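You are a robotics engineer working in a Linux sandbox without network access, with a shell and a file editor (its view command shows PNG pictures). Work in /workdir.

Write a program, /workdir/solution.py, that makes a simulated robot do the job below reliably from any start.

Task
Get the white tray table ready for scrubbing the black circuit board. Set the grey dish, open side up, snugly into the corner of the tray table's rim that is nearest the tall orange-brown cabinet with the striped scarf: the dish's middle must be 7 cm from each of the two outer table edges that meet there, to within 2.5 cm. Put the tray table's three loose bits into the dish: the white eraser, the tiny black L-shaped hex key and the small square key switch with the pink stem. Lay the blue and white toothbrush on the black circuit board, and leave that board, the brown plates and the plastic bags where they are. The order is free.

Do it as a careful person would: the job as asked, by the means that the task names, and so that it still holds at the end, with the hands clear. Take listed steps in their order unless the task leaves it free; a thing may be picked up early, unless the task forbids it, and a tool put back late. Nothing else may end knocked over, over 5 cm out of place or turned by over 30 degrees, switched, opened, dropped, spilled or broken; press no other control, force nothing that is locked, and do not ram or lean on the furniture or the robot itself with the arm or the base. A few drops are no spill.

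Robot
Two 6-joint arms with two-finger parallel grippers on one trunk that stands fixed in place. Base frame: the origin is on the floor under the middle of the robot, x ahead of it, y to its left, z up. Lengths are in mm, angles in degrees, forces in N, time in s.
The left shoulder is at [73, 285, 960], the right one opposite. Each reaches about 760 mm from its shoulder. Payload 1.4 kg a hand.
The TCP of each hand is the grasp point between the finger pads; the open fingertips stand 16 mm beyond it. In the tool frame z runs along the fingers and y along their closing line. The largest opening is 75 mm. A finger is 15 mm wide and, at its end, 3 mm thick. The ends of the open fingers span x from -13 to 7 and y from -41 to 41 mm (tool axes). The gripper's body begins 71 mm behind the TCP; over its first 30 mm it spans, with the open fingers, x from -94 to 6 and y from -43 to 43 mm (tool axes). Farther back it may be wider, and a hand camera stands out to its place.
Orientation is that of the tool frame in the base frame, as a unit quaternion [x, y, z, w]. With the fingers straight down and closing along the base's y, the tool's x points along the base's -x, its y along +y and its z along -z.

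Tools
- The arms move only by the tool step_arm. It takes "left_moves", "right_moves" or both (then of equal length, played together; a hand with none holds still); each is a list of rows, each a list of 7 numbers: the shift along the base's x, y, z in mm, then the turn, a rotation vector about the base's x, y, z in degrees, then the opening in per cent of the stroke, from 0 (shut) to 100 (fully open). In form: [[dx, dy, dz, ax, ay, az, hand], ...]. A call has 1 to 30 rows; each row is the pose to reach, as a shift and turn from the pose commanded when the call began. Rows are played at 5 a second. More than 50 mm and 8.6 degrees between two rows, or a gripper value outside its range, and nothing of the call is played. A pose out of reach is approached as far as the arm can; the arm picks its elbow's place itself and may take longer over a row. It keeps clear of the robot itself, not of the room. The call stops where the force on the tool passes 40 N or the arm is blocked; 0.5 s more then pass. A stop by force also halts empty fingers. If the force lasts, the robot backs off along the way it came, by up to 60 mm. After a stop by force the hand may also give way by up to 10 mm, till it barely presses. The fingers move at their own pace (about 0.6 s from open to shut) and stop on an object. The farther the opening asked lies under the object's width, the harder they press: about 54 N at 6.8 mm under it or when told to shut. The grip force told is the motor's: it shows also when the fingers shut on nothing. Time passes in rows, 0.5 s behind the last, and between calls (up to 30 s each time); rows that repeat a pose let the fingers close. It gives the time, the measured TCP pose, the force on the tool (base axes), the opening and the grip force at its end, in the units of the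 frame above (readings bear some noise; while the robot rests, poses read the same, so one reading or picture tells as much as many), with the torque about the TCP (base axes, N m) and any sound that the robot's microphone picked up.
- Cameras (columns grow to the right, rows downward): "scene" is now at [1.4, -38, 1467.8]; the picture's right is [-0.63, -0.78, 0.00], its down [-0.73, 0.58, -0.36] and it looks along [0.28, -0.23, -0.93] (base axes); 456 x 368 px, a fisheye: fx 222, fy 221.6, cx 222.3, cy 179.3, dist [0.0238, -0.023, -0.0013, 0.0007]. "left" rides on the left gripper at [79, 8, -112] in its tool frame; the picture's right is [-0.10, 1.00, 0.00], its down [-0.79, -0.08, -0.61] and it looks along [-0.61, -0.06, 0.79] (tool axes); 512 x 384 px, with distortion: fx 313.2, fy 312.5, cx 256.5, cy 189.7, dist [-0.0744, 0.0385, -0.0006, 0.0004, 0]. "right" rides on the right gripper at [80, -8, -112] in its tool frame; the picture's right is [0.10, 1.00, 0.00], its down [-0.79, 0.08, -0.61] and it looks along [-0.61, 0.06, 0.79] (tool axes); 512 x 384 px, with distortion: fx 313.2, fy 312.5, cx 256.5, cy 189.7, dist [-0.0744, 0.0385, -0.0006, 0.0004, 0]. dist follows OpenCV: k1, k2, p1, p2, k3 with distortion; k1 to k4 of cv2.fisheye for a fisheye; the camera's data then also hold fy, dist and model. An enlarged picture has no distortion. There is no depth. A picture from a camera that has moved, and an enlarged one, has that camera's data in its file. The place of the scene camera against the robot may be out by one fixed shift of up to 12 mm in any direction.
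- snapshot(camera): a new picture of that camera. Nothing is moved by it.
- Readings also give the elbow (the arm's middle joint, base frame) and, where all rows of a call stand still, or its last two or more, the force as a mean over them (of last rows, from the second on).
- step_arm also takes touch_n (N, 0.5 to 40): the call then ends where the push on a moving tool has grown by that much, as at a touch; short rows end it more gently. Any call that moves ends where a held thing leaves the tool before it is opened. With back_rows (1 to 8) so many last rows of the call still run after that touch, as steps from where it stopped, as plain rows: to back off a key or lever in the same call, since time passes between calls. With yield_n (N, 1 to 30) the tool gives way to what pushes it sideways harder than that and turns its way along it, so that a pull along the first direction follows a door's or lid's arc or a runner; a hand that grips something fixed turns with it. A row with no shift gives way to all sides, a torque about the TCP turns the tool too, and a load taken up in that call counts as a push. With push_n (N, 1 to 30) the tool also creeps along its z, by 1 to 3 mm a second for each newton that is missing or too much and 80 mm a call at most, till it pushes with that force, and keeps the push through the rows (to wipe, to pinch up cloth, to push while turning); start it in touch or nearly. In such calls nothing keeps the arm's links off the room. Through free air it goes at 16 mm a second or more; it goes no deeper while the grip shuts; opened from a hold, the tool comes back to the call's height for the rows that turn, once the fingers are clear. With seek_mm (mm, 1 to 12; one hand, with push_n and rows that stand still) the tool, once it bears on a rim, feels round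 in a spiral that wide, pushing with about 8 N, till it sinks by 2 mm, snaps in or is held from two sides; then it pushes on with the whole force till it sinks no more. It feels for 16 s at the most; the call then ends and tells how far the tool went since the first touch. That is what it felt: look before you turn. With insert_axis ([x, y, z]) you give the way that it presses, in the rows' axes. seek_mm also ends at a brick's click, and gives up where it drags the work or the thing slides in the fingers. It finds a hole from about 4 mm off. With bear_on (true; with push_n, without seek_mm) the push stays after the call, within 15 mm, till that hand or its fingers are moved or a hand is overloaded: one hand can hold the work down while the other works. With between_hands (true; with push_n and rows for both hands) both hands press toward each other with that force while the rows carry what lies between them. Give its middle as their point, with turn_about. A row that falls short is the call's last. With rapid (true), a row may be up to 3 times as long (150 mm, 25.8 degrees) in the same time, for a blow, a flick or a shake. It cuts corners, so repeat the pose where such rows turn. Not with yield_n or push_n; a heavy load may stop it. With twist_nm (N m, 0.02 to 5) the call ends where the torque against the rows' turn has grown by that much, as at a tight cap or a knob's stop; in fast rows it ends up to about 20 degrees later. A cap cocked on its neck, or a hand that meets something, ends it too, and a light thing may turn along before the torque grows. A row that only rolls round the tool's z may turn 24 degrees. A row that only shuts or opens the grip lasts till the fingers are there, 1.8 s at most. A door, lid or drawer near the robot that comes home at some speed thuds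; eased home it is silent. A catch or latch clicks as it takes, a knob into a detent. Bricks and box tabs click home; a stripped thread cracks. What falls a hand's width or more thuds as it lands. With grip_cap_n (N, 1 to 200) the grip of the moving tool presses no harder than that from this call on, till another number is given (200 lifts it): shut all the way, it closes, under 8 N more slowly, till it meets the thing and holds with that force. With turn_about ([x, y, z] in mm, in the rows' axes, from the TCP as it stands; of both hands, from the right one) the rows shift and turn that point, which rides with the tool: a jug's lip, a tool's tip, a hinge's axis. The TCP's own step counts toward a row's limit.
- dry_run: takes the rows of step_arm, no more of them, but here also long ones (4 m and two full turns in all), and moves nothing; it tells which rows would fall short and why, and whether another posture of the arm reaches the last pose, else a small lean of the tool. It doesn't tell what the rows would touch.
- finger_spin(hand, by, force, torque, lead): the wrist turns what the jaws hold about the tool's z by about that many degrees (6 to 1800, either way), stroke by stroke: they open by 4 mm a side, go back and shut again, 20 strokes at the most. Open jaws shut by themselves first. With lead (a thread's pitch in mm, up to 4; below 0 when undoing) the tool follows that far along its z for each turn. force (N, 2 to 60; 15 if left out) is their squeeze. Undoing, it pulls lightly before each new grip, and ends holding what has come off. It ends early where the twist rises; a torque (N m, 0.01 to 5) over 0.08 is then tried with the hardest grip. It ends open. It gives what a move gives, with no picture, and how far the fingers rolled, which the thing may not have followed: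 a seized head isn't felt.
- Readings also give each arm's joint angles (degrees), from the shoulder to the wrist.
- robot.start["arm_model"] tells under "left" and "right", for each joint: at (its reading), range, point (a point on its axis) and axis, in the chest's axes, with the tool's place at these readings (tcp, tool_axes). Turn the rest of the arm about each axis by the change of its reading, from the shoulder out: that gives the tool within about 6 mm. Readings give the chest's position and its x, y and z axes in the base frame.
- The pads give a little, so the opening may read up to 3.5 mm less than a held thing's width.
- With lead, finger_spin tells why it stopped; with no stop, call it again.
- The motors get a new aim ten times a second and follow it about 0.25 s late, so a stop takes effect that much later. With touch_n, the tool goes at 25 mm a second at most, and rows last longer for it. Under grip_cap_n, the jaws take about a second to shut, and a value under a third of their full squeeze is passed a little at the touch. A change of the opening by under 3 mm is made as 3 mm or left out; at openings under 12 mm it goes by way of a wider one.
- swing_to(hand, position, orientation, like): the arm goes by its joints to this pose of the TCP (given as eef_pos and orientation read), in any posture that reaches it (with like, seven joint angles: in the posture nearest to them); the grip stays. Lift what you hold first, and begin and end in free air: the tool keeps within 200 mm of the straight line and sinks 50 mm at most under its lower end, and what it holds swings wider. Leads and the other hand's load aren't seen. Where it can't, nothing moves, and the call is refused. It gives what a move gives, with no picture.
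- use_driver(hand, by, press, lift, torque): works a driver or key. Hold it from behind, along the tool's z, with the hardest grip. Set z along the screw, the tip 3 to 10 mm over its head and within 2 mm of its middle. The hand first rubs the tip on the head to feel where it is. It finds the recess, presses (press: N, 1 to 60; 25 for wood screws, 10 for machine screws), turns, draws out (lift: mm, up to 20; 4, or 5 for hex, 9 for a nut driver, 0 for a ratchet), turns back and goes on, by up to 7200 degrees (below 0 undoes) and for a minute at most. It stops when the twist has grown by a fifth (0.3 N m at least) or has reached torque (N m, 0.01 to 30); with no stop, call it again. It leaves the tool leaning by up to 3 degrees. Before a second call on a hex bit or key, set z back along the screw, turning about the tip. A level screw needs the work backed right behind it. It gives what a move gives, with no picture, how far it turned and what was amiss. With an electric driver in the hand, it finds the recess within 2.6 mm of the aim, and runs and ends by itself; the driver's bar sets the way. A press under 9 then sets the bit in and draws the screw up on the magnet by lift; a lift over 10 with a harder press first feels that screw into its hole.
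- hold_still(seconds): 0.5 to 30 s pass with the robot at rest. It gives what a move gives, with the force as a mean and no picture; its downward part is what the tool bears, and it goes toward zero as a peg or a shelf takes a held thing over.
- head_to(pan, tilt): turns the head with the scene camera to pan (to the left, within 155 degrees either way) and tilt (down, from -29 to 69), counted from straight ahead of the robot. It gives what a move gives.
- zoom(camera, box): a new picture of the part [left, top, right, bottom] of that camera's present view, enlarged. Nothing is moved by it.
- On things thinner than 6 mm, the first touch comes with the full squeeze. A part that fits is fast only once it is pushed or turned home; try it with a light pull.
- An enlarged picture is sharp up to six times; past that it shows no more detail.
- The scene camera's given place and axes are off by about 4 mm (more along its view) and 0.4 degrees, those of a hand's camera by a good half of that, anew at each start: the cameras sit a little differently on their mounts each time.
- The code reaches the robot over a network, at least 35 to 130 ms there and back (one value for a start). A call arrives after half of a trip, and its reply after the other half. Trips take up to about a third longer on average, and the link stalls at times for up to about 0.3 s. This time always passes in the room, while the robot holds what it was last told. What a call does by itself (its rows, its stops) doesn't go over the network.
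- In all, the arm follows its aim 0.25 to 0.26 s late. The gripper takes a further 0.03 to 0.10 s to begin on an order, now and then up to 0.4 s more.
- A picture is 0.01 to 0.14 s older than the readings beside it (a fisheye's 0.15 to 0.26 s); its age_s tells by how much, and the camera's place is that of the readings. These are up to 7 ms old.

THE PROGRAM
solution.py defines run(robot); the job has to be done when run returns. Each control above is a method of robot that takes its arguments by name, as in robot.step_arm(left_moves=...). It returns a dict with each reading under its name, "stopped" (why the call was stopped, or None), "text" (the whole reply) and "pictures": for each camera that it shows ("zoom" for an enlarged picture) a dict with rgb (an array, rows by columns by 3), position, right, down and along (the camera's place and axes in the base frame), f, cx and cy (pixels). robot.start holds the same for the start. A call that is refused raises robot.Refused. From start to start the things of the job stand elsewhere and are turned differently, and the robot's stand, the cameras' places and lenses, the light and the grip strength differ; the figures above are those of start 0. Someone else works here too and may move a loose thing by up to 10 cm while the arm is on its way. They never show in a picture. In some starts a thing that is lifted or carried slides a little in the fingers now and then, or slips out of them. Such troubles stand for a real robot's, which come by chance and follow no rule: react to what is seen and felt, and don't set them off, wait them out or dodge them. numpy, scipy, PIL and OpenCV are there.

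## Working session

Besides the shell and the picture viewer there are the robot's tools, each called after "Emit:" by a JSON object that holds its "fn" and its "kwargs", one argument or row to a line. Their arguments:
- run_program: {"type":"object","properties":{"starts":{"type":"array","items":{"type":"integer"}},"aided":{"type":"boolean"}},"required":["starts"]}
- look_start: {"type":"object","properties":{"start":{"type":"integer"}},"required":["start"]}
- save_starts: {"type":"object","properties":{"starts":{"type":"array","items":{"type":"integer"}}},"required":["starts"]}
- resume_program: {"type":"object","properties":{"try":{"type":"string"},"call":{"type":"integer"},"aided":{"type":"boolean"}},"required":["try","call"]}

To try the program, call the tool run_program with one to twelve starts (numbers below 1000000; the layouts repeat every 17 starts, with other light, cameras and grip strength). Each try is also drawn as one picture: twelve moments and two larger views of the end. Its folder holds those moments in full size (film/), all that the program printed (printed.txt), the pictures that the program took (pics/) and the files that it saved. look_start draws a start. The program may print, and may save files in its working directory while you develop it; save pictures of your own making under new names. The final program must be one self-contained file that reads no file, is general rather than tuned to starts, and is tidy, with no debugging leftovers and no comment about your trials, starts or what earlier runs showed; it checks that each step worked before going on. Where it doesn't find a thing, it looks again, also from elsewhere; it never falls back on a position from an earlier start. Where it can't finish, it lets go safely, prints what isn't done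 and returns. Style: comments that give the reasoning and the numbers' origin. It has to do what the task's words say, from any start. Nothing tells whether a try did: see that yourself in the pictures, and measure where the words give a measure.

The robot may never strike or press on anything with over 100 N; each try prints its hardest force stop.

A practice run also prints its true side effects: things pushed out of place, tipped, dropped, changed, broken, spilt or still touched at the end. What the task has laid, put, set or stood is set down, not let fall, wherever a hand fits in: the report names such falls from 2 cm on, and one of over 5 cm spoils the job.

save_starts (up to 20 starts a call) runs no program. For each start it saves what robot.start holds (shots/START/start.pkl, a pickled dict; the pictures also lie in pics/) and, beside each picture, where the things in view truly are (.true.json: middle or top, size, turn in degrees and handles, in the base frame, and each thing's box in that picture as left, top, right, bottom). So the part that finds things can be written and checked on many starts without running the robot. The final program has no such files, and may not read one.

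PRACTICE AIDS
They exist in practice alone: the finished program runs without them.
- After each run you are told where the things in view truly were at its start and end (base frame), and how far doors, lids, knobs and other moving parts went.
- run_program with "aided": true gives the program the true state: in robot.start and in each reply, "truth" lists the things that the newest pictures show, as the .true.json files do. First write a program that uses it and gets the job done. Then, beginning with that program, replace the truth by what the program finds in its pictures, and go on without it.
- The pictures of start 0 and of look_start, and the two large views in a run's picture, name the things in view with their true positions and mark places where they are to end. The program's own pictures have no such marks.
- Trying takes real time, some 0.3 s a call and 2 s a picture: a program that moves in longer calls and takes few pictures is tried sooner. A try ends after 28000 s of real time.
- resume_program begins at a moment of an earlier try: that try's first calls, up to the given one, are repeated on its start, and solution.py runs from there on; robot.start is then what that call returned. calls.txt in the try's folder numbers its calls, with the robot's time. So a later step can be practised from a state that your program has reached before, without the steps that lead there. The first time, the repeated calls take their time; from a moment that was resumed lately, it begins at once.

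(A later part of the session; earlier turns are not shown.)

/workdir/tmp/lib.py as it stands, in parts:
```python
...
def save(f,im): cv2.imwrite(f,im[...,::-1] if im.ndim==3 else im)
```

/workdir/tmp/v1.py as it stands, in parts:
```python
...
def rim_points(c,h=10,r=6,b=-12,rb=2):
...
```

Emit:
{"fn": "run_program", "kwargs": {
  "starts": [1,3,4,5,7,8,9,10,14,15,16,19],
  "aided": true
}}

```text
start 1: the program ran to its end; ended at 49 s after 37 calls; force stops 0; side effects: none; picture: runs/004_start1/film.png
truly, at the start (base frame, mm): grey test dish middle [512.0, -285.0, 749.0], turned -180.0 degrees; white tray table top [550.0, -150.0, 740.0], turned -180.0 degrees; white eraser middle [336.0, -185.0, 746.0], turned 93.0 degrees; test dish top [512.0, -285.0, 744.0], turned -180.0 degrees; small hex key middle [394.0, -185.0, 742.0], turned 55.0 degrees; pink stem key switch middle [569.0, -198.0, 747.0], turned 43.0 degrees; flux brush middle [493.0, -128.0, 748.0], turned 173.0 degrees; black circuit board middle [468.0, -36.0, 747.0], turned 180.0 degrees; flat pin box middle [368.0, -406.0, 703.0], turned 160.0 degrees; striped scarf middle [121.0, -456.0, 776.0]; kitchen scale middle [330.0, 230.0, 749.0], turned 180.0 degrees; brown stepped plate middle [466.0, -36.0, 744.0], turned 180.0 degrees; brown stepped plate middle [466.0, -36.0, 741.0], turned 180.0 degrees; small white carton middle [472.0, -406.0, 711.0], turned -178.0 degrees; black shawl middle [165.0, -488.0, 671.0]; kitchen scale tare button middle [275.0, 316.0, 759.0], slid to -0.0 (shut 0.0, open 2.0)
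truly, at the end (base frame, mm): grey test dish middle [512.0, -285.0, 749.0], turned -180.0 degrees; white tray table top [550.0, -150.0, 740.0], turned -180.0 degrees; white eraser middle [348.0, -269.0, 746.0], turned 80.0 degrees; test dish top [512.0, -285.0, 744.0], turned -180.0 degrees; small hex key middle [394.0, -185.0, 742.0], turned 55.0 degrees; pink stem key switch middle [569.0, -198.0, 747.0], turned 43.0 degrees; flux brush middle [493.0, -128.0, 748.0], turned 173.0 degrees; black circuit board middle [468.0, -36.0, 747.0], turned 180.0 degrees; wide pink and cream diode strip middle [649.0, -169.0, 742.0], turned 146.0 degrees; labelled clear parts bag middle [655.0, -162.0, 743.0]; marked grey pouch middle [656.0, -145.0, 745.0], turned 167.0 degrees; rubber feet strip middle [664.0, -121.0, 741.0], turned 171.0 degrees; rubber feet strip middle [687.0, -225.0, 741.0], turned -176.0 degrees; 12-way socket strip middle [687.0, -245.0, 742.0], turned 93.0 degrees; 9-pin header middle [687.0, -148.0, 742.0], turned -100.0 degrees; 12-way socket strip middle [695.0, -246.0, 742.0], turned 89.0 degrees
truly, parts that move: kitchen scale tare button slides from 0 (shut) to 2 (open) mm: -0 at the start, -0 to -0 on the way, -0 at the end

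start 3: the program ran to its end; ended at 47 s after 37 calls; force stops 0; side effects: none; picture: runs/004_start3/film.png
truly, at the start (base frame, mm): grey test dish middle [491.0, -275.0, 749.0], turned 5.0 degrees; white tray table top [550.0, -150.0, 740.0], turned 180.0 degrees; white eraser middle [327.0, -169.0, 746.0], turned -162.0 degrees; test dish top [491.0, -275.0, 744.0], turned 5.0 degrees; small hex key middle [403.0, -172.0, 742.0], turned -143.0 degrees; flux brush middle [470.0, -108.0, 748.0], turned 179.0 degrees; black circuit board middle [468.0, -37.0, 747.0], turned 180.0 degrees; flat pin box middle [368.0, -406.0, 703.0], turned 160.0 degrees; brown stepped plate middle [466.0, -36.0, 744.0], turned 180.0 degrees; brown stepped plate middle [466.0, -36.0, 741.0], turned 180.0 degrees; kitchen scale middle [330.0, 230.0, 749.0], turned 180.0 degrees; small white carton middle [472.0, -406.0, 711.0], turned -178.0 degrees; striped scarf middle [121.0, -456.0, 776.0]; coiled black cable middle [540.0, -416.0, 701.0]; black shawl middle [165.0, -488.0, 671.0]; audio jack middle [607.0, 7.0, 743.0], turned 173.0 degrees
truly, at the end (base frame, mm): grey test dish middle [491.0, -275.0, 749.0], turned 5.0 degrees; white tray table top [550.0, -150.0, 740.0], turned 180.0 degrees; white eraser middle [327.0, -169.0, 746.0], turned -162.0 degrees; test dish top [491.0, -275.0, 744.0], turned 5.0 degrees; small hex key middle [403.0, -172.0, 742.0], turned -143.0 degrees; pink stem key switch middle [577.0, -170.0, 747.0], turned -96.0 degrees; flux brush middle [470.0, -108.0, 748.0], turned 179.0 degrees; black circuit board middle [468.0, -37.0, 747.0], turned 180.0 degrees; wide pink and cream diode strip middle [649.0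, -169.0, 742.0], turned 146.0 degrees; labelled clear parts bag middle [655.0, -162.0, 743.0]; marked grey pouch middle [656.0, -145.0, 745.0], turned 167.0 degrees; rubber feet strip middle [664.0, -121.0, 741.0], turned 171.0 degrees; curved light strip middle [650.0, -81.0, 741.0], turned 171.0 degrees; 9-pin header middle [687.0, -148.0, 742.0], turned -100.0 degrees; audio jack middle [683.0, -122.0, 743.0], turned 176.0 degrees; rubber feet strip middle [687.0, -225.0, 741.0], turned -177.0 degrees
truly, parts that move: kitchen scale tare button slides from 0 (shut) to 2 (open) mm: -0 at the start, -0 to -0 on the way, -0 at the end

start 4: the program ran to its end; ended at 43 s after 37 calls; force stops 0; side effects: none; picture: runs/004_start4/film.png
truly, at the start (base frame, mm): grey test dish middle [515.0, -301.0, 749.0], turned -3.0 degrees; white tray table top [600.0, -200.0, 740.0], turned 180.0 degrees; white eraser middle [452.0, -220.0, 746.0], turned 82.0 degrees; test dish top [515.0, -301.0, 744.0], turned -3.0 degrees; pink stem key switch middle [621.0, -298.0, 747.0], turned -136.0 degrees; flux brush middle [490.0, -170.0, 748.0], turned 180.0 degrees; black circuit board middle [518.0, -87.0, 747.0], turned 180.0 degrees; flat pin box middle [418.0, -456.0, 703.0], turned 160.0 degrees; striped scarf middle [171.0, -506.0, 776.0]; kitchen scale middle [380.0, 180.0, 749.0], turned 180.0 degrees; small white carton middle [522.0, -456.0, 711.0], turned -178.0 degrees; brown stepped plate middle [516.0, -86.0, 744.0], turned 180.0 degrees; brown stepped plate middle [516.0, -86.0, 741.0], turned 180.0 degrees; black shawl middle [215.0, -538.0, 671.0]; coiled black cable middle [590.0, -466.0, 701.0]; card coaster middle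 [661.0, -452.0, 701.0], turned -155.0 degrees
truly, at the end (base frame, mm): grey test dish middle [515.0, -301.0, 749.0], turned -3.0 degrees; white tray table top [600.0, -200.0, 740.0], turned 180.0 degrees; white eraser middle [452.0, -220.0, 746.0], turned 82.0 degrees; test dish top [515.0, -301.0, 744.0], turned -3.0 degrees; small hex key middle [588.0, -210.0, 742.0], turned 58.0 degrees; pink stem key switch middle [621.0, -298.0, 747.0], turned -136.0 degrees; flux brush middle [490.0, -170.0, 748.0], turned 180.0 degrees; black circuit board middle [518.0, -87.0, 747.0], turned 180.0 degrees; wide pink and cream diode strip middle [699.0, -219.0, 742.0], turned 146.0 degrees; 12-way socket strip middle [737.0, -295.0, 742.0], turned 93.0 degrees; labelled clear parts bag middle [705.0, -212.0, 743.0]; rubber feet strip middle [737.0, -275.0, 741.0], turned -177.0 degrees; 12-way socket strip middle [745.0, -297.0, 742.0], turned 89.0 degrees; marked grey pouch middle [706.0, -195.0, 745.0], turned 167.0 degrees; plain grey pouch middle [762.0, -309.0, 745.0], turned 166.0 degrees; long clear parts bag middle [758.0, -334.0, 744.0]
truly, parts that move: kitchen scale tare button slides from 0 (shut) to 2 (open) mm: -0 at the start, -0 to -0 on the way, -0 at the end

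start 5: the program ran to its end; ended at 45 s after 37 calls; force stops 0; side effects: none; picture: runs/004_start5/film.png
truly, at the start (base frame, mm): grey test dish middle [510.0, -270.0, 749.0], turned 180.0 degrees; white tray table top [550.0, -150.0, 740.0], turned 180.0 degrees; white eraser middle [370.0, -196.0, 746.0], turned 89.0 degrees; test dish top [510.0, -270.0, 744.0], turned 180.0 degrees; small hex key middle [424.0, -172.0, 742.0], turned 125.0 degrees; pink stem key switch middle [574.0, -160.0, 747.0], turned 23.0 degrees; flux brush middle [440.0, -120.0, 748.0], turned 180.0 degrees; black circuit board middle [468.0, -37.0, 747.0], turned 180.0 degrees; brown stepped plate middle [466.0, -36.0, 744.0], turned 180.0 degrees; brown stepped plate middle [466.0, -36.0, 741.0], turned 180.0 degrees; kitchen scale middle [330.0, 230.0, 749.0], turned 180.0 degrees; flat pin box middle [368.0, -406.0, 703.0], turned 160.0 degrees; small white carton middle [472.0, -406.0, 711.0], turned -178.0 degrees; audio jack middle [607.0, 7.0, 743.0], turned 173.0 degrees; black probe middle [526.0, 243.0, 745.0], turned -90.0 degrees; striped scarf middle [121.0, -456.0, 776.0]
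truly, at the end (base frame, mm): grey test dish middle [510.0, -270.0, 749.0], turned 180.0 degrees; white tray table top [550.0, -150.0, 740.0], turned 180.0 degrees; white eraser middle [370.0, -196.0, 746.0], turned 89.0 degrees; test dish top [510.0, -270.0, 744.0], turned 180.0 degrees; small hex key middle [424.0, -172.0, 742.0], turned 125.0 degrees; pink stem key switch middle [574.0, -160.0, 747.0], turned 23.0 degrees; flux brush middle [440.0, -120.0, 748.0], turned 180.0 degrees; black circuit board middle [468.0, -37.0, 747.0], turned 180.0 degrees; wide pink and cream diode strip middle [649.0, -169.0, 742.0], turned 146.0 degrees; labelled clear parts bag middle [655.0, -162.0, 743.0]; marked grey pouch middle [656.0, -145.0, 745.0], turned 167.0 degrees; rubber feet strip middle [664.0, -121.0, 741.0], turned 171.0 degrees; curved light strip middle [650.0, -81.0, 741.0], turned 171.0 degrees; 9-pin header middle [687.0, -148.0, 742.0], turned -100.0 degrees; audio jack middle [683.0, -122.0, 743.0], turned 176.0 degrees; narrow red and cream diode strip middle [605.0, -34.0, 742.0], turned 93.0 degrees

start 7: the program ran to its end; ended at 44 s after 37 calls; force stops 0; side effects: none; picture: runs/004_start7/film.png
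truly, at the start (base frame, mm): grey test dish middle [464.0, -259.0, 749.0], turned 2.0 degrees; white tray table top [550.0, -150.0, 740.0], turned 180.0 degrees; white eraser middle [344.0, -161.0, 746.0], turned -88.0 degrees; test dish top [464.0, -259.0, 744.0], turned 2.0 degrees; small hex key middle [555.0, -192.0, 742.0], turned 43.0 degrees; pink stem key switch middle [598.0, -281.0, 747.0], turned -178.0 degrees; flux brush middle [440.0, -120.0, 748.0], turned 180.0 degrees; black circuit board middle [468.0, -37.0, 747.0], turned 180.0 degrees; brown stepped plate middle [466.0, -36.0, 744.0], turned 180.0 degrees; brown stepped plate middle [466.0, -36.0, 741.0], turned 180.0 degrees; kitchen scale middle [330.0, 230.0, 749.0], turned 180.0 degrees; flat pin box middle [368.0, -406.0, 703.0], turned 160.0 degrees; striped scarf middle [121.0, -456.0, 776.0]; audio jack middle [607.0, 7.0, 743.0], turned 173.0 degrees; narrow red and cream diode strip middle [605.0, -34.0, 742.0], turned 93.0 degrees; small white carton middle [472.0, -406.0, 711.0], turned -178.0 degrees
truly, at the end (base frame, mm): grey test dish middle [464.0, -259.0, 749.0], turned 2.0 degrees; white tray table top [550.0, -150.0, 740.0], turned 180.0 degrees; white eraser middle [344.0, -161.0, 746.0], turned -88.0 degrees; test dish top [464.0, -259.0, 744.0], turned 2.0 degrees; small hex key middle [555.0, -192.0, 742.0], turned 43.0 degrees; pink stem key switch middle [598.0, -281.0, 747.0], turned -178.0 degrees; flux brush middle [440.0, -120.0, 748.0], turned 180.0 degrees; black circuit board middle [468.0, -37.0, 747.0], turned 180.0 degrees; 12-way socket strip middle [687.0, -245.0, 742.0], turned 93.0 degrees; 12-way socket strip middle [695.0, -247.0, 742.0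], turned 89.0 degrees; rubber feet strip middle [687.0, -225.0, 741.0], turned -177.0 degrees; long clear parts bag middle [708.0, -284.0, 744.0]; plain grey pouch middle [712.0, -259.0, 745.0], turned 166.0 degrees; wide pink and cream diode strip middle [649.0, -169.0, 742.0], turned 146.0 degrees; labelled clear parts bag middle [655.0, -162.0, 743.0]; cream and brown diode strip middle [723.0, -257.0, 742.0], turned 94.0 degrees

start 8: the program ran to its end; ended at 46 s after 37 calls; force stops 0; side effects: none; picture: runs/004_start8/film.png
truly, at the start (base frame, mm): grey test dish middle [510.0, -270.0, 749.0], turned -180.0 degrees; white tray table top [550.0, -150.0, 740.0], turned -180.0 degrees; white eraser middle [368.0, -184.0, 746.0], turned 11.0 degrees; test dish top [510.0, -270.0, 744.0], turned -180.0 degrees; small hex key middle [560.0, -179.0, 742.0], turned 43.0 degrees; pink stem key switch middle [491.0, -149.0, 747.0], turned -92.0 degrees; flux brush middle [404.0, -114.0, 748.0], turned -4.0 degrees; black circuit board middle [468.0, -36.0, 747.0], turned 180.0 degrees; brown stepped plate middle [466.0, -36.0, 744.0], turned 180.0 degrees; brown stepped plate middle [466.0, -36.0, 741.0], turned 180.0 degrees; flat pin box middle [368.0, -406.0, 703.0], turned 160.0 degrees; striped scarf middle [121.0, -456.0, 776.0]; kitchen scale middle [330.0, 230.0, 749.0], turned 180.0 degrees; small white carton middle [472.0, -406.0, 711.0], turned -178.0 degrees; narrow red and cream diode strip middle [605.0, -34.0, 742.0], turned 93.0 degrees; audio jack middle [607.0, 7.0, 743.0], turned 173.0 degrees
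truly, at the end (base frame, mm): grey test dish middle [510.0, -270.0, 749.0], turned -180.0 degrees; white tray table top [550.0, -150.0, 740.0], turned -180.0 degrees; white eraser middle [368.0, -184.0, 746.0], turned 11.0 degrees; test dish top [510.0, -270.0, 744.0], turned -180.0 degrees; small hex key middle [560.0, -179.0, 742.0], turned 43.0 degrees; pink stem key switch middle [491.0, -149.0, 747.0], turned -92.0 degrees; flux brush middle [404.0, -114.0, 748.0], turned -4.0 degrees; black circuit board middle [468.0, -36.0, 747.0], turned 180.0 degrees; brown stepped plate middle [466.0, -36.0, 744.0], turned 180.0 degrees; brown stepped plate middle [466.0, -36.0, 741.0], turned 180.0 degrees; wide pink and cream diode strip middle [649.0, -169.0, 742.0], turned 146.0 degrees; labelled clear parts bag middle [655.0, -162.0, 743.0]; marked grey pouch middle [656.0, -145.0, 745.0], turned 167.0 degrees; narrow red and cream diode strip middle [605.0, -34.0, 742.0], turned 93.0 degrees; curved light strip middle [650.0, -80.0, 741.0], turned 171.0 degrees; rubber feet strip middle [664.0, -121.0, 741.0], turned 171.0 degrees

start 9: the program ran to its end; ended at 44 s after 37 calls; force stops 0; side effects: none; picture: runs/004_start9/film.png
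truly, at the start (base frame, mm): grey test dish middle [497.0, -268.0, 749.0], turned 175.0 degrees; white tray table top [550.0, -150.0, 740.0], turned -180.0 degrees; white eraser middle [350.0, -167.0, 746.0], turned -17.0 degrees; test dish top [497.0, -268.0, 744.0], turned 175.0 degrees; small hex key middle [405.0, -198.0, 742.0], turned -91.0 degrees; pink stem key switch middle [544.0, -166.0, 747.0], turned 175.0 degrees; flux brush middle [502.0, -125.0, 748.0], turned -178.0 degrees; black circuit board middle [468.0, -36.0, 747.0], turned 180.0 degrees; brown stepped plate middle [466.0, -36.0, 744.0], turned 180.0 degrees; brown stepped plate middle [466.0, -36.0, 741.0], turned 180.0 degrees; kitchen scale middle [330.0, 230.0, 749.0], turned 180.0 degrees; flat pin box middle [368.0, -406.0, 703.0], turned 160.0 degrees; striped scarf middle [121.0, -456.0, 776.0]; small white carton middle [472.0, -406.0, 711.0], turned -178.0 degrees; narrow red and cream diode strip middle [605.0, -34.0, 742.0], turned 93.0 degrees; audio jack middle [607.0, 7.0, 743.0], turned 173.0 degrees
truly, at the end (base frame, mm): grey test dish middle [497.0, -268.0, 749.0], turned 175.0 degrees; white tray table top [550.0, -150.0, 740.0], turned -180.0 degrees; white eraser middle [350.0, -167.0, 746.0], turned -17.0 degrees; test dish top [497.0, -268.0, 744.0], turned 175.0 degrees; small hex key middle [405.0, -198.0, 742.0], turned -91.0 degrees; pink stem key switch middle [544.0, -166.0, 747.0], turned 175.0 degrees; flux brush middle [502.0, -125.0, 748.0], turned -178.0 degrees; black circuit board middle [468.0, -36.0, 747.0], turned 180.0 degrees; wide pink and cream diode strip middle [649.0, -169.0, 742.0], turned 146.0 degrees; labelled clear parts bag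 middle [655.0, -162.0, 743.0]; marked grey pouch middle [656.0, -145.0, 745.0], turned 167.0 degrees; rubber feet strip middle [664.0, -121.0, 741.0], turned 171.0 degrees; curved light strip middle [650.0, -80.0, 741.0], turned 171.0 degrees; brown stepped plate middle [466.0, -36.0, 744.0], turned 180.0 degrees; brown stepped plate middle [466.0, -36.0, 741.0], turned 180.0 degrees; narrow red and cream diode strip middle [605.0, -34.0, 742.0], turned 93.0 degrees

start 10: the program ran to its end; ended at 47 s after 37 calls; force stops 0; side effects: none; picture: runs/004_start10/film.png
truly, at the start (base frame, mm): grey test dish middle [579.0, -275.0, 749.0], turned -177.0 degrees; white tray table top [550.0, -150.0, 740.0], turned 180.0 degrees; white eraser middle [332.0, -187.0, 746.0], turned -84.0 degrees; test dish top [579.0, -275.0, 744.0], turned -177.0 degrees; small hex key middle [560.0, -179.0, 742.0], turned 44.0 degrees; pink stem key switch middle [436.0, -190.0, 747.0], turned -118.0 degrees; flux brush middle [491.0, -135.0, 748.0], turned -1.0 degrees; black circuit board middle [468.0, -37.0, 747.0], turned 180.0 degrees; kitchen scale middle [330.0, 230.0, 749.0], turned 180.0 degrees; brown stepped plate middle [466.0, -36.0, 744.0], turned 180.0 degrees; brown stepped plate middle [466.0, -36.0, 741.0], turned 180.0 degrees; flat pin box middle [368.0, -406.0, 703.0], turned 160.0 degrees; kitchen scale tare button middle [275.0, 316.0, 759.0], slid to -0.0 (shut 0.0, open 2.0); small white carton middle [472.0, -406.0, 711.0], turned -178.0 degrees; striped scarf middle [121.0, -456.0, 776.0]; audio jack middle [607.0, 7.0, 743.0], turned 173.0 degrees
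truly, at the end (base frame, mm): grey test dish middle [579.0, -275.0, 749.0], turned -177.0 degrees; white tray table top [550.0, -150.0, 740.0], turned 180.0 degrees; white eraser middle [332.0, -187.0, 746.0], turned -84.0 degrees; small hex key middle [560.0, -179.0, 742.0], turned 44.0 degrees; pink stem key switch middle [436.0, -190.0, 747.0], turned -118.0 degrees; flux brush middle [491.0, -135.0, 748.0], turned -1.0 degrees; black circuit board middle [468.0, -37.0, 747.0], turned 180.0 degrees; brown stepped plate middle [466.0, -36.0, 744.0], turned 180.0 degrees; brown stepped plate middle [466.0, -36.0, 741.0], turned 180.0 degrees; kitchen scale tare button middle [275.0, 316.0, 759.0], slid to -0.0 (shut 0.0, open 2.0); kitchen scale middle [330.0, 230.0, 749.0], turned 180.0 degrees; wide pink and cream diode strip middle [649.0, -169.0, 742.0], turned 146.0 degrees; labelled clear parts bag middle [655.0, -162.0, 743.0]; marked grey pouch middle [656.0, -145.0, 746.0], turned 167.0 degrees; small white carton middle [472.0, -406.0, 711.0], turned -178.0 degrees; narrow red and cream diode strip middle [605.0, -34.0, 742.0], turned 93.0 degrees
truly, parts that move: kitchen scale tare button slides from 0 (shut) to 2 (open) mm: -0 at the start, -0 to -0 on the way, -0 at the end

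start 14: the program ran to its end; ended at 47 s after 37 calls; force stops 0; side effects: none; picture: runs/004_start14/film.png
truly, at the start (base frame, mm): grey test dish middle [473.0, -268.0, 749.0], turned 89.0 degrees; white tray table top [550.0, -150.0, 740.0], turned 180.0 degrees; white eraser middle [366.0, -196.0, 746.0], turned 97.0 degrees; test dish top [473.0, -268.0, 744.0], turned 89.0 degrees; small hex key middle [489.0, -187.0, 742.0], turned 84.0 degrees; pink stem key switch middle [585.0, -180.0, 747.0], turned 57.0 degrees; flux brush middle [440.0, -120.0, 748.0], turned 180.0 degrees; black circuit board middle [468.0, -37.0, 747.0], turned 180.0 degrees; brown stepped plate middle [466.0, -36.0, 744.0], turned 180.0 degrees; brown stepped plate middle [466.0, -36.0, 741.0], turned 180.0 degrees; kitchen scale middle [330.0, 230.0, 749.0], turned 180.0 degrees; striped scarf middle [121.0, -456.0, 776.0]; flat pin box middle [368.0, -406.0, 703.0], turned 160.0 degrees; small white carton middle [472.0, -406.0, 711.0], turned -178.0 degrees; audio jack middle [607.0, 7.0, 743.0], turned 173.0 degrees; narrow red and cream diode strip middle [605.0, -34.0, 742.0], turned 93.0 degrees
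truly, at the end (base frame, mm): grey test dish middle [473.0, -268.0, 749.0], turned 89.0 degrees; white tray table top [550.0, -150.0, 740.0], turned 180.0 degrees; white eraser middle [366.0, -196.0, 746.0], turned 97.0 degrees; test dish top [473.0, -268.0, 744.0], turned 89.0 degrees; pink stem key switch middle [585.0, -180.0, 747.0], turned 57.0 degrees; flux brush middle [440.0, -120.0, 748.0], turned 180.0 degrees; black circuit board middle [468.0, -37.0, 747.0], turned 180.0 degrees; wide pink and cream diode strip middle [649.0, -169.0, 742.0], turned 146.0 degrees; labelled clear parts bag middle [655.0, -162.0, 743.0]; marked grey pouch middle [656.0, -145.0, 745.0], turned 167.0 degrees; rubber feet strip middle [664.0, -121.0, 741.0], turned 171.0 degrees; 9-pin header middle [687.0, -148.0, 742.0], turned -100.0 degrees; audio jack middle [683.0, -122.0, 743.0], turned 176.0 degrees; curved light strip middle [650.0, -81.0, 741.0], turned 171.0 degrees; rubber feet strip middle [687.0, -225.0, 741.0], turned -177.0 degrees; 12-way socket strip middle [687.0, -245.0, 742.0], turned 93.0 degrees

start 15: the program ran to its end; ended at 46 s after 37 calls; force stops 0; side effects: none; picture: runs/004_start15/film.png
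truly, at the start (base frame, mm): grey test dish middle [560.0, -270.0, 749.0], turned -180.0 degrees; white tray table top [600.0, -150.0, 740.0], turned -180.0 degrees; white eraser middle [434.0, -169.0, 746.0], turned 145.0 degrees; test dish top [560.0, -270.0, 744.0], turned -180.0 degrees; small hex key middle [498.0, -165.0, 742.0], turned 103.0 degrees; pink stem key switch middle [561.0, -151.0, 747.0], turned -58.0 degrees; flux brush middle [490.0, -120.0, 748.0], turned -180.0 degrees; black circuit board middle [518.0, -36.0, 747.0], turned 180.0 degrees; kitchen scale middle [380.0, 230.0, 749.0], turned 180.0 degrees; brown stepped plate middle [516.0, -36.0, 744.0], turned 180.0 degrees; brown stepped plate middle [516.0, -36.0, 741.0], turned 180.0 degrees; flat pin box middle [418.0, -406.0, 703.0], turned 160.0 degrees; kitchen scale tare button middle [325.0, 316.0, 759.0], slid to -0.0 (shut 0.0, open 2.0); striped scarf middle [171.0, -456.0, 776.0]; small white carton middle [522.0, -406.0, 711.0], turned -178.0 degrees; coiled black cable middle [590.0, -416.0, 701.0]
truly, at the end (base frame, mm): grey test dish middle [560.0, -270.0, 749.0], turned -180.0 degrees; white tray table top [600.0, -150.0, 740.0], turned -180.0 degrees; white eraser middle [434.0, -169.0, 746.0], turned 145.0 degrees; test dish top [560.0, -270.0, 744.0], turned -180.0 degrees; small hex key middle [498.0, -165.0, 742.0], turned 103.0 degrees; pink stem key switch middle [561.0, -151.0, 747.0], turned -58.0 degrees; flux brush middle [473.0, -95.0, 748.0], turned 178.0 degrees; black circuit board middle [518.0, -36.0, 747.0], turned 180.0 degrees; brown stepped plate middle [516.0, -36.0, 744.0], turned 180.0 degrees; brown stepped plate middle [516.0, -36.0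, 741.0], turned 180.0 degrees; wide pink and cream diode strip middle [699.0, -169.0, 742.0], turned 146.0 degrees; labelled clear parts bag middle [705.0, -162.0, 743.0]; marked grey pouch middle [706.0, -145.0, 745.0], turned 167.0 degrees; narrow red and cream diode strip middle [655.0, -34.0, 742.0], turned 93.0 degrees; curved light strip middle [700.0, -80.0, 741.0], turned 171.0 degrees; rubber feet strip middle [714.0, -121.0, 741.0], turned 171.0 degrees
truly, parts that move: kitchen scale tare button slides from 0 (shut) to 2 (open) mm: -0 at the start, -0 to -0 on the way, -0 at the end

start 16: the program ran to its end; ended at 45 s after 37 calls; force stops 0; side effects: none; picture: runs/004_start16/film.png
truly, at the start (base frame, mm): grey test dish middle [460.0, -263.0, 749.0], turned 175.0 degrees; white tray table top [550.0, -150.0, 740.0], turned 180.0 degrees; white eraser middle [334.0, -181.0, 746.0], turned -140.0 degrees; test dish top [460.0, -263.0, 744.0], turned 175.0 degrees; small hex key middle [448.0, -169.0, 742.0], turned 97.0 degrees; pink stem key switch middle [566.0, -281.0, 747.0], turned 79.0 degrees; flux brush middle [473.0, -122.0, 748.0], turned -10.0 degrees; black circuit board middle [468.0, -37.0, 747.0], turned 180.0 degrees; brown stepped plate middle [466.0, -36.0, 744.0], turned 180.0 degrees; brown stepped plate middle [466.0, -36.0, 741.0], turned 180.0 degrees; kitchen scale middle [330.0, 230.0, 749.0], turned 180.0 degrees; flat pin box middle [368.0, -406.0, 703.0], turned 160.0 degrees; striped scarf middle [121.0, -456.0, 776.0]; small white carton middle [472.0, -406.0, 711.0], turned -178.0 degrees; audio jack middle [607.0, 7.0, 743.0], turned 173.0 degrees; black shawl middle [165.0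, -488.0, 671.0]
truly, at the end (base frame, mm): grey test dish middle [460.0, -263.0, 749.0], turned 175.0 degrees; white tray table top [550.0, -150.0, 740.0], turned 180.0 degrees; white eraser middle [334.0, -181.0, 746.0], turned -140.0 degrees; test dish top [460.0, -263.0, 744.0], turned 175.0 degrees; pink stem key switch middle [566.0, -281.0, 747.0], turned 79.0 degrees; flux brush middle [473.0, -122.0, 748.0], turned -10.0 degrees; black circuit board middle [468.0, -37.0, 747.0], turned 180.0 degrees; 12-way socket strip middle [687.0, -245.0, 742.0], turned 93.0 degrees; rubber feet strip middle [687.0, -225.0, 741.0], turned -177.0 degrees; 12-way socket strip middle [695.0, -247.0, 742.0], turned 89.0 degrees; wide pink and cream diode strip middle [649.0, -169.0, 742.0], turned 146.0 degrees; long clear parts bag middle [708.0, -284.0, 744.0]; plain grey pouch middle [712.0, -259.0, 745.0], turned 166.0 degrees; labelled clear parts bag middle [655.0, -162.0, 743.0]; card coaster middle [611.0, -402.0, 701.0], turned -155.0 degrees; marked grey pouch middle [656.0, -145.0, 745.0], turned 167.0 degrees
truly, parts that move: kitchen scale tare button slides from 0 (shut) to 2 (open) mm: -0 at the start, -0 to -0 on the way, -0 at the end

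start 19: the program ran to its end; ended at 43 s after 37 calls; force stops 0; side effects: none; picture: runs/004_start19/film.png
truly, at the start (base frame, mm): grey test dish middle [573.0, -243.0, 749.0], turned -95.0 degrees; white tray table top [600.0, -150.0, 740.0], turned -180.0 degrees; white eraser middle [387.0, -167.0, 746.0], turned -99.0 degrees; test dish top [573.0, -243.0, 744.0], turned -95.0 degrees; small hex key middle [489.0, -178.0, 742.0], turned -148.0 degrees; pink stem key switch middle [437.0, -173.0, 747.0], turned 158.0 degrees; flux brush middle [490.0, -120.0, 748.0], turned -180.0 degrees; black circuit board middle [518.0, -36.0, 747.0], turned 180.0 degrees; kitchen scale middle [380.0, 230.0, 749.0], turned 180.0 degrees; striped scarf middle [171.0, -456.0, 776.0]; brown stepped plate middle [516.0, -36.0, 744.0], turned 180.0 degrees; brown stepped plate middle [516.0, -36.0, 741.0], turned 180.0 degrees; flat pin box middle [418.0, -406.0, 703.0], turned 160.0 degrees; black shawl middle [215.0, -488.0, 671.0]; small white carton middle [522.0, -406.0, 711.0], turned -178.0 degrees; narrow red and cream diode strip middle [655.0, -34.0, 742.0], turned 93.0 degrees
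truly, at the end (base frame, mm): grey test dish middle [573.0, -243.0, 749.0], turned -95.0 degrees; white tray table top [600.0, -150.0, 740.0], turned -180.0 degrees; white eraser middle [387.0, -167.0, 746.0], turned -99.0 degrees; test dish top [573.0, -243.0, 744.0], turned -95.0 degrees; small hex key middle [489.0, -178.0, 742.0], turned -148.0 degrees; pink stem key switch middle [437.0, -173.0, 747.0], turned 158.0 degrees; flux brush middle [490.0, -120.0, 748.0], turned -180.0 degrees; black circuit board middle [518.0, -36.0, 747.0], turned 180.0 degrees; brown stepped plate middle [516.0, -36.0, 744.0], turned 180.0 degrees; brown stepped plate middle [516.0, -36.0, 741.0], turned 180.0 degrees; kitchen scale middle [380.0, 230.0, 749.0], turned 180.0 degrees; flat pin box middle [418.0, -406.0, 703.0], turned 160.0 degrees; small white carton middle [522.0, -406.0, 711.0], turned -178.0 degrees; wide pink and cream diode strip middle [699.0, -169.0, 742.0], turned 146.0 degrees; narrow red and cream diode strip middle [655.0, -34.0, 742.0], turned 93.0 degrees; sponge middle [325.0, 450.0, 756.0]
truly, parts that move: kitchen scale tare button slides from 0 (shut) to 2 (open) mm: -0 at the start, -0 to -0 on the way, -0 at the end
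```

```bash
mkdir -p /workdir/src; cd /workdir/src; cat > p1_geometry.py <<'E'
# ----------------------------------------------------------------- geometry

def frame(rotation=np.eye(3), place=(0, 0, 0)):
    """A 4 x 4 pose from a rotation matrix and a position."""
    pose = np.eye(4)
    pose[:3, :3], pose[:3, 3] = rotation, place
    return pose


def turn(rotation_vector):
    """The matrix of a rotation vector given in degrees."""
    return Rotation.from_rotvec(rotation_vector, degrees=True).as_matrix()


def apply(pose, points):
    return np.asarray(points, float) @ pose[:3, :3].T + pose[:3, 3]


def nudged(pose, change):
    """The pose shifted by change[:3] and turned about its own origin by change[3:]."""
    return frame(turn(change[3:]) @ pose[:3, :3], pose[:3, 3] + change[:3])


def difference(pose, other):
    """The change for which nudged(other, change) is pose."""
    spin = Rotation.from_matrix(pose[:3, :3] @ other[:3, :3].T).as_rotvec(degrees=True)
    return np.r_[pose[:3, 3] - other[:3, 3], spin]


def flat(spot, height=0.0):
    """The pose of a spot. A spot is [x, y, yaw]: how a thing lies on the tray."""
    return frame(turn([0, 0, spot[2]]), [spot[0], spot[1], height])


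def placed(spots, points):
    """Points of a thing (m x 3) as they lie at each of n spots (n x m x 3)."""
    spots = np.atleast_2d(spots).astype(np.float32)
    x, y, z = np.asarray(points, np.float32).T
    cos, sin = np.cos(np.radians(spots[:, 2:])), np.sin(np.radians(spots[:, 2:]))
    return np.stack([spots[:, :1] + cos * x - sin * y, spots[:, 1:2] + sin * x + cos * y,
                     np.broadcast_to(z, (len(spots), len(z)))], -1)


def lattice(*axes):
    """Every combination of the given values, one to a row."""
    return np.stack(np.meshgrid(*axes, indexing="ij"), -1).reshape(-1, len(axes)).astype(float)


def wrapped(angle, period=360.0):
    return (angle + period / 2) % period - period / 2


def sides(length, width, height, corner, spacing):
    """Points on the straight parts of a rectangle's sides, and their outward normals."""
    points, normals = [], []
    for normal, reach, span in (((1, 0), length, width), ((-1, 0), length, width),
                                ((0, 1), width, length), ((0, -1), width, length)):
        count = max(2, round((span - 2 * corner) / spacing) + 1)
        for along in np.linspace(corner - span / 2, span / 2 - corner, count):
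            points.append([normal[0] * reach / 2 + normal[1] * along,
                           normal[1] * reach / 2 + normal[0] * along, height])
            normals.append([*normal, 0])
    return np.array(points, float), np.array(normals, float)


# ----------------------------------------------------------------- pictures

def lookup(image, pixels):
    """The image at fractional [column, row] positions, for an array of any shape."""
    count = pixels[..., 0].size
    padded = np.zeros((-(-count // 1024) * 1024, 2), np.float32)  # remap wants a short, wide map
    padded[:count] = pixels.reshape(-1, 2)
    values = cv2.remap(image, padded.reshape(-1, 1024, 2), None, cv2.INTER_LINEAR,
                       borderMode=cv2.BORDER_REPLICATE)
    return values.reshape(len(padded), -1)[:count].reshape(pixels.shape[:-1] + image.shape[2:])


def blurred(image, sigma, weight=None):
    """Gaussian blur; with a weight, of only those pixels that it lets count."""
    if weight is None:
        return cv2.GaussianBlur(image, (0, 0), sigma)
    return blurred(image * weight, sigma) / (blurred(weight, sigma) + 1e-6)


def disc(radius):
    size = 2 * round(radius) + 1
    return cv2.getStructuringElement(cv2.MORPH_ELLIPSE, (size, size))


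class Camera:
    """One picture, and the pose that it was taken from (at first, as the robot gives it)."""

    def __init__(self, picture):
        self.data = picture
        self.rgb = np.asarray(picture["rgb"], np.float32)
        axes = np.stack([picture["right"], picture["down"], picture["along"]], 1)
        self.pose = frame(Rotation.from_matrix(axes).as_matrix(), picture["position"])
        self.free = np.zeros(self.rgb.shape[:2], np.uint8)  # 0: the border or the robot's own hand
        self.free[2:-2, 2:-2] = 1

    def at(self, pose):
        moved = copy.copy(self)
        moved.pose = pose
        return moved

    @property
    def eye(self):
        return self.pose[:3, 3]

    def project(self, points):
        """Pixels of points, by OpenCV's lens models."""
        local = (np.asarray(points, float) - self.eye) @ self.pose[:3, :3]
        depth = np.maximum(local[..., 2], 1e-3)
        x, y = local[..., 0] / depth, local[..., 1] / depth
        k = self.data.get("dist")
        if k is not None and self.data["model"] == "fisheye":
            radius = np.hypot(x, y) + 1e-9
            angle = np.arctan(radius)
            scale = angle * np.polyval([*k[::-1], 1], angle ** 2) / radius
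            x, y = x * scale, y * scale
        elif k is not None:
            r2 = np.minimum(x * x + y * y, 1.5)  # beyond the picture's corners the model folds back
            scale = np.polyval([k[4], k[1], k[0], 1], r2)
            x, y = (x * scale + 2 * k[2] * x * y + k[3] * (r2 + 2 * x * x),
                    y * scale + 2 * k[3] * x * y + k[2] * (r2 + 2 * y * y))
        return np.stack([self.data["f"] * x + self.data["cx"],
                         self.data.get("fy", self.data["f"]) * y + self.data["cy"]], -1)

    def sample(self, points):
        """The colours at points, and whether the picture shows them."""
        pixels = self.project(points)
        return lookup(self.rgb, pixels), lookup(self.free, pixels) > 0


class TopView:
    """Pictures from one eye point, redrawn as a map of the tray's top (rows x, columns y)."""

    def __init__(self, cameras, low, high, step):
        self.eye, self.low, self.step = cameras[0].eye, np.array(low, float), step
        xs, ys = np.arange(low[0], high[0], step), np.arange(low[1], high[1], step)
        self.ground = lattice(xs, ys, [0]).reshape(len(xs), len(ys), 3)
        total, weight = 0.0, 0.0
        for camera in cameras:  # overlaps are faded into each other, so that no seam shows
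            pixels = camera.project(self.ground)
            share = lookup(cv2.distanceTransform(camera.free, cv2.DIST_L2, 3), pixels)
            total, weight = total + lookup(camera.rgb, pixels) * share[..., None], weight + share
        self.seen = (weight > 0.5).astype(np.float32)
        # Logarithms turn ratios, which the light's strength leaves alone, into differences.
        # The 8 keeps the grain of black pixels small. The tray fills most of the view and is
        # white, so the median takes the colour cast out.
        colour = np.log(total / np.maximum(weight, 1e-6)[..., None] + 8).astype(np.float32)
        shown = colour[self.seen > 0] if self.seen.any() else colour.reshape(-1, 3)
        bright = shown[shown.sum(1) >= np.median(shown.sum(1))]
        self.colour = (colour - np.median(bright, 0)) * self.seen[..., None]
        self.light = self.colour.mean(2)

    def pixels(self, points):
        """Where points show in the map: what stands above the top is seen shifted away."""
        stretch = self.eye[2] / (self.eye[2] - points[..., 2:])
        ground = self.eye[:2] + (points[..., :2] - self.eye[:2]) * stretch
        return (ground - self.low)[..., ::-1] / self.step

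    def read(self, layer, points):
        return lookup(layer, self.pixels(points))

    def smooth(self, layer, millimetres):
        return blurred(layer, millimetres / self.step, self.seen)
E
cat > p0_head.py <<'E'
import copy

import cv2
import numpy as np
from scipy.spatial.transform import Rotation

E
cat > ../tmp/c1.py <<'E'
import pickle,glob,sys,os
exec(open('/workdir/src/p0_head.py').read()+open('/workdir/src/p1_geometry.py').read())
from lib import save
np.set_printoptions(precision=2,suppress=True,linewidth=170)
NAMES=['grey test dish','flux brush','white eraser','small hex key','pink stem key switch']
def load(d):
    L=pickle.load(open(d+'/log.pkl','rb'))
    T={t['name']:t for e in L[::-1] for t in e[1].get('truth',[])}
    return L,T,np.array(T['white tray table']['top'])-[260,200,0]
def rim_rows(cam,reach,h=7,r=6,b=-10,rb=2):
    from v1 import rim_points
    P,N=rim_points(cam.eye,h,r,b,rb)
    t=np.arange(-reach,reach+.01,.25)
    prof,ok=cam.sample(P[:,None]+N[:,None]*t[:,None]); prof=prof[...,2]
    g=(prof[:,:-6]-prof[:,6:])/(prof[:,:-6]+prof[:,6:]+20)**.5; off=t[3:-3][g.argmax(1)]
    ok=ok.all(1); return np.c_[N,np.cross(P-cam.eye,N)*np.pi/180][ok],-off[ok]
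def fit(cams,**kw):
    p0=cams[0].pose; p=p0
    for reach in (22,8,4,3):
        rows=[rim_rows(c.at(p),reach,**kw) for c in cams]; J=np.vstack([r[0] for r in rows]); y=np.hstack([r[1] for r in rows]); x=np.zeros(6)
        Pm=np.diag(1/np.array([50,50,50,.3,.3,5])**2)
        for it in range(8):
            w=.1/(1+((y-J@x)/max(.6,reach/2**it))**2); x=np.linalg.solve(J.T@(J*w[:,None])+Pm,J.T@(w*y)-Pm@difference(p,p0))
        p=nudged(p,x)
    return [c.at(p) for c in cams],difference(p,p0)
if __name__=='__main__':
  rows=[]
  for d in sorted(glob.glob('/workdir/runs/004_*')):
    L,T,o=load(d)
    cams=[Camera(e[1]['pictures']['zoom']) for e in L if e[0]=='stile']; cams=[c.at(frame(place=-o)@c.pose) for c in cams]
    cams,dd=fit(cams); print(d[-8:],dd,[round(c.data['f']) for c in cams])
    col=[]
    for n in NAMES[2:]:
        c=np.array(T[n]['centre'])-o
        tv=TopView(cams,c[:2]-[28,35],c[:2]+[42,35],.5); col.append(np.clip(np.exp(tv.colour)*190,0,255)[::-1,::-1])
        e=[e for e in L if e[0]=='hover:'+n]
        if e:
            t=[t for t in e[0][1]['truth'] if t['name']==n]; b=t[0].get('box',[250,100,250,100]) if t else [250,100,250,100]
            im=cv2.getRectSubPix(e[0][1]['pictures']['right']['rgb'],(140,140),((b[0]+b[2])/2,(b[1]+b[3])/2)).astype(float); col.append(np.clip(im*190/np.percentile(im,70),0,255))
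        else: col.append(np.zeros((140,140,3)))
    rows.append(np.vstack(col))
  save('/workdir/tmp/a.png',np.hstack(rows).astype(np.uint8))
E
cd ../tmp; python3 c1.py
```

```text
4_start1 [ 5.98 -6.47  9.88 -0.02  0.3   0.47] [1240, 1380, 1455, 1647]
_start10 [ 4.23 -1.59 16.91  0.07 -0.13 -0.25] [1240, 1380, 1455, 1647]
_start14 [-6.95  1.54 12.93 -0.05  0.04  0.16] [1240, 1375, 1455, 1647]
_start15 [-7.91  3.2  15.89 -0.08  0.31  0.07] [1288, 1441, 1500, 1697]
_start16 [ 5.47 -3.22  6.53  0.01  0.02  0.18] [1240, 1375, 1455, 1647]
_start19 [ 4.31 -0.83 11.53  0.03  0.3  -0.44] [1288, 1441, 1521, 1697]
4_start3 [-13.04  -5.94   9.68  -0.12   0.33   0.4 ] [1240, 1375, 1455, 1647]
4_start4 [ 5.41 -4.19 15.58 -0.06  0.12  0.64] [1256, 1447, 1431, 1683]
4_start5 [-9.97  7.32  6.78 -0.02  0.14 -0.08] [1240, 1380, 1455, 1647]
4_start7 [-5.47  3.76  7.44 -0.1   0.43  0.39] [1240, 1380, 1455, 1647]
4_start8 [-2.26  0.08  4.72 -0.07  0.2   0.21] [1240, 1375, 1455, 1647]
4_start9 [ 0.66 13.18  7.66  0.06  0.07 -0.49] [1240, 1375, 1480, 1647]
```

View /workdir/tmp/a.png

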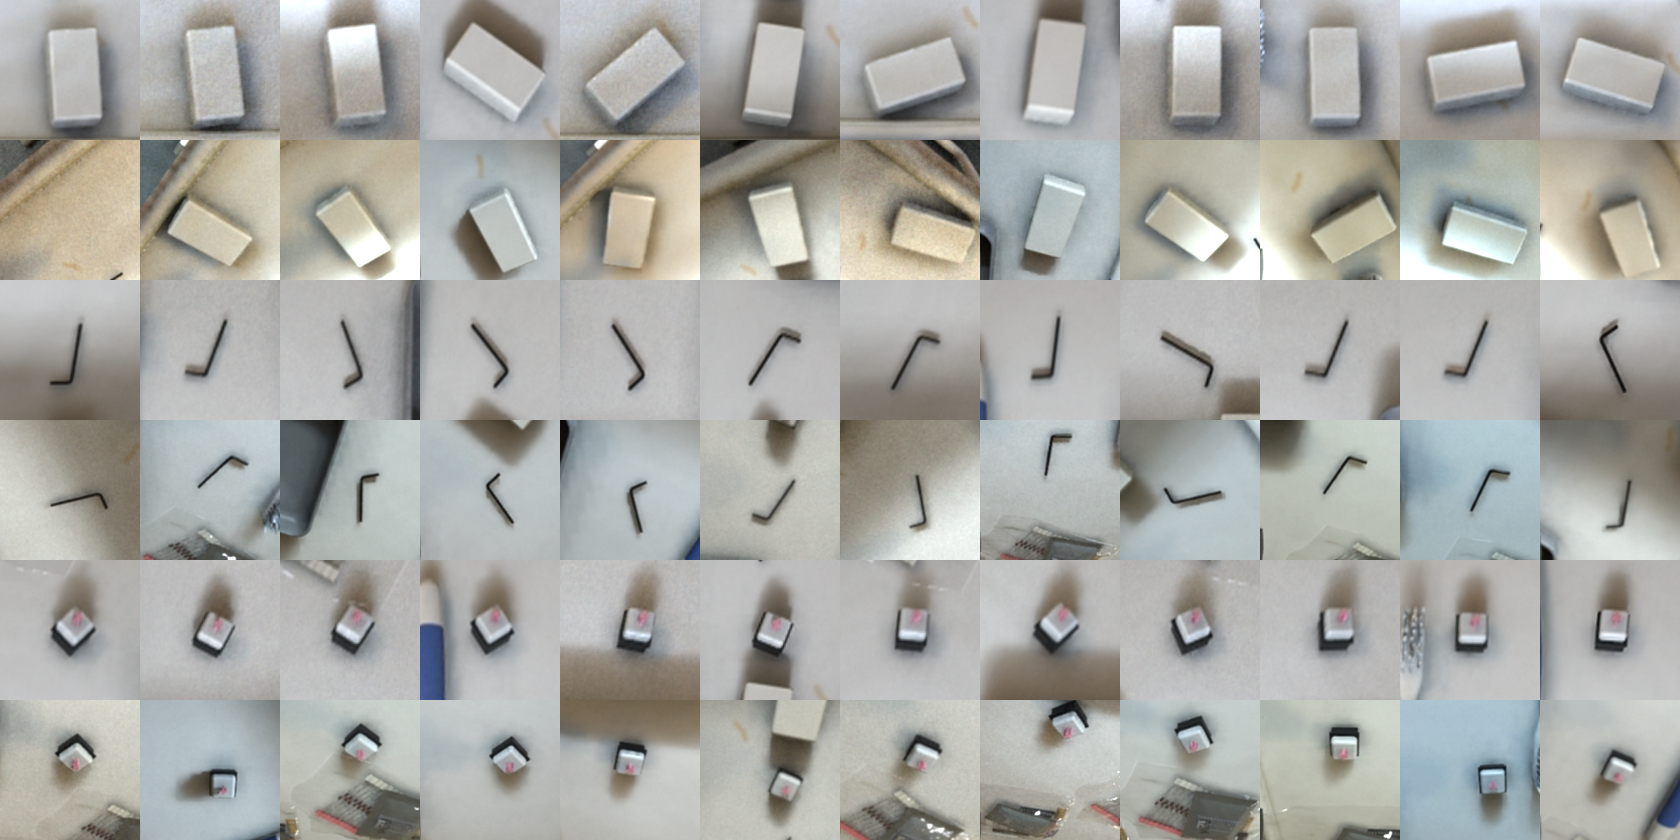

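```bash
cd /workdir/tmp; cat > c2.py <<'E'
from c1 import *
rows=[]
for d in sorted(glob.glob('/workdir/runs/004_*'))[::2]:
    L,T,o=load(d)
    cams=[Camera(e[1]['pictures']['zoom']) for e in L if e[0]=='stile']; cams=[c.at(frame(place=-o)@c.pose) for c in cams]
    cams,dd=fit(cams); col=[]
    c=np.array(T[NAMES[0]]['centre'])-o
    tv=TopView(cams,c[:2]-[70,80],c[:2]+[85,70],.5); col.append(np.clip(np.exp(tv.colour)*200,0,255)[::-1,::-1])
    c=np.array(T[NAMES[1]]['centre'])-o
    tv=TopView(cams,c[:2]-[105,30],c[:2]+[105,120],.5); col.append(np.clip(np.exp(tv.colour)*200,0,255)[::-1,::-1])
    e=[e for e in L if e[0]=='hover:'+NAMES[0]][0]
    im=cv2.resize(e[1]['pictures']['right']['rgb'],(300,225),interpolation=cv2.INTER_AREA).astype(float); col.append(np.clip(im*220/np.percentile(im,95),0,255))
    rows.append(np.vstack(col))
save('/workdir/tmp/a.png',np.hstack(rows).astype(np.uint8))
E
python3 c2.py
```

```text
(no output)
```

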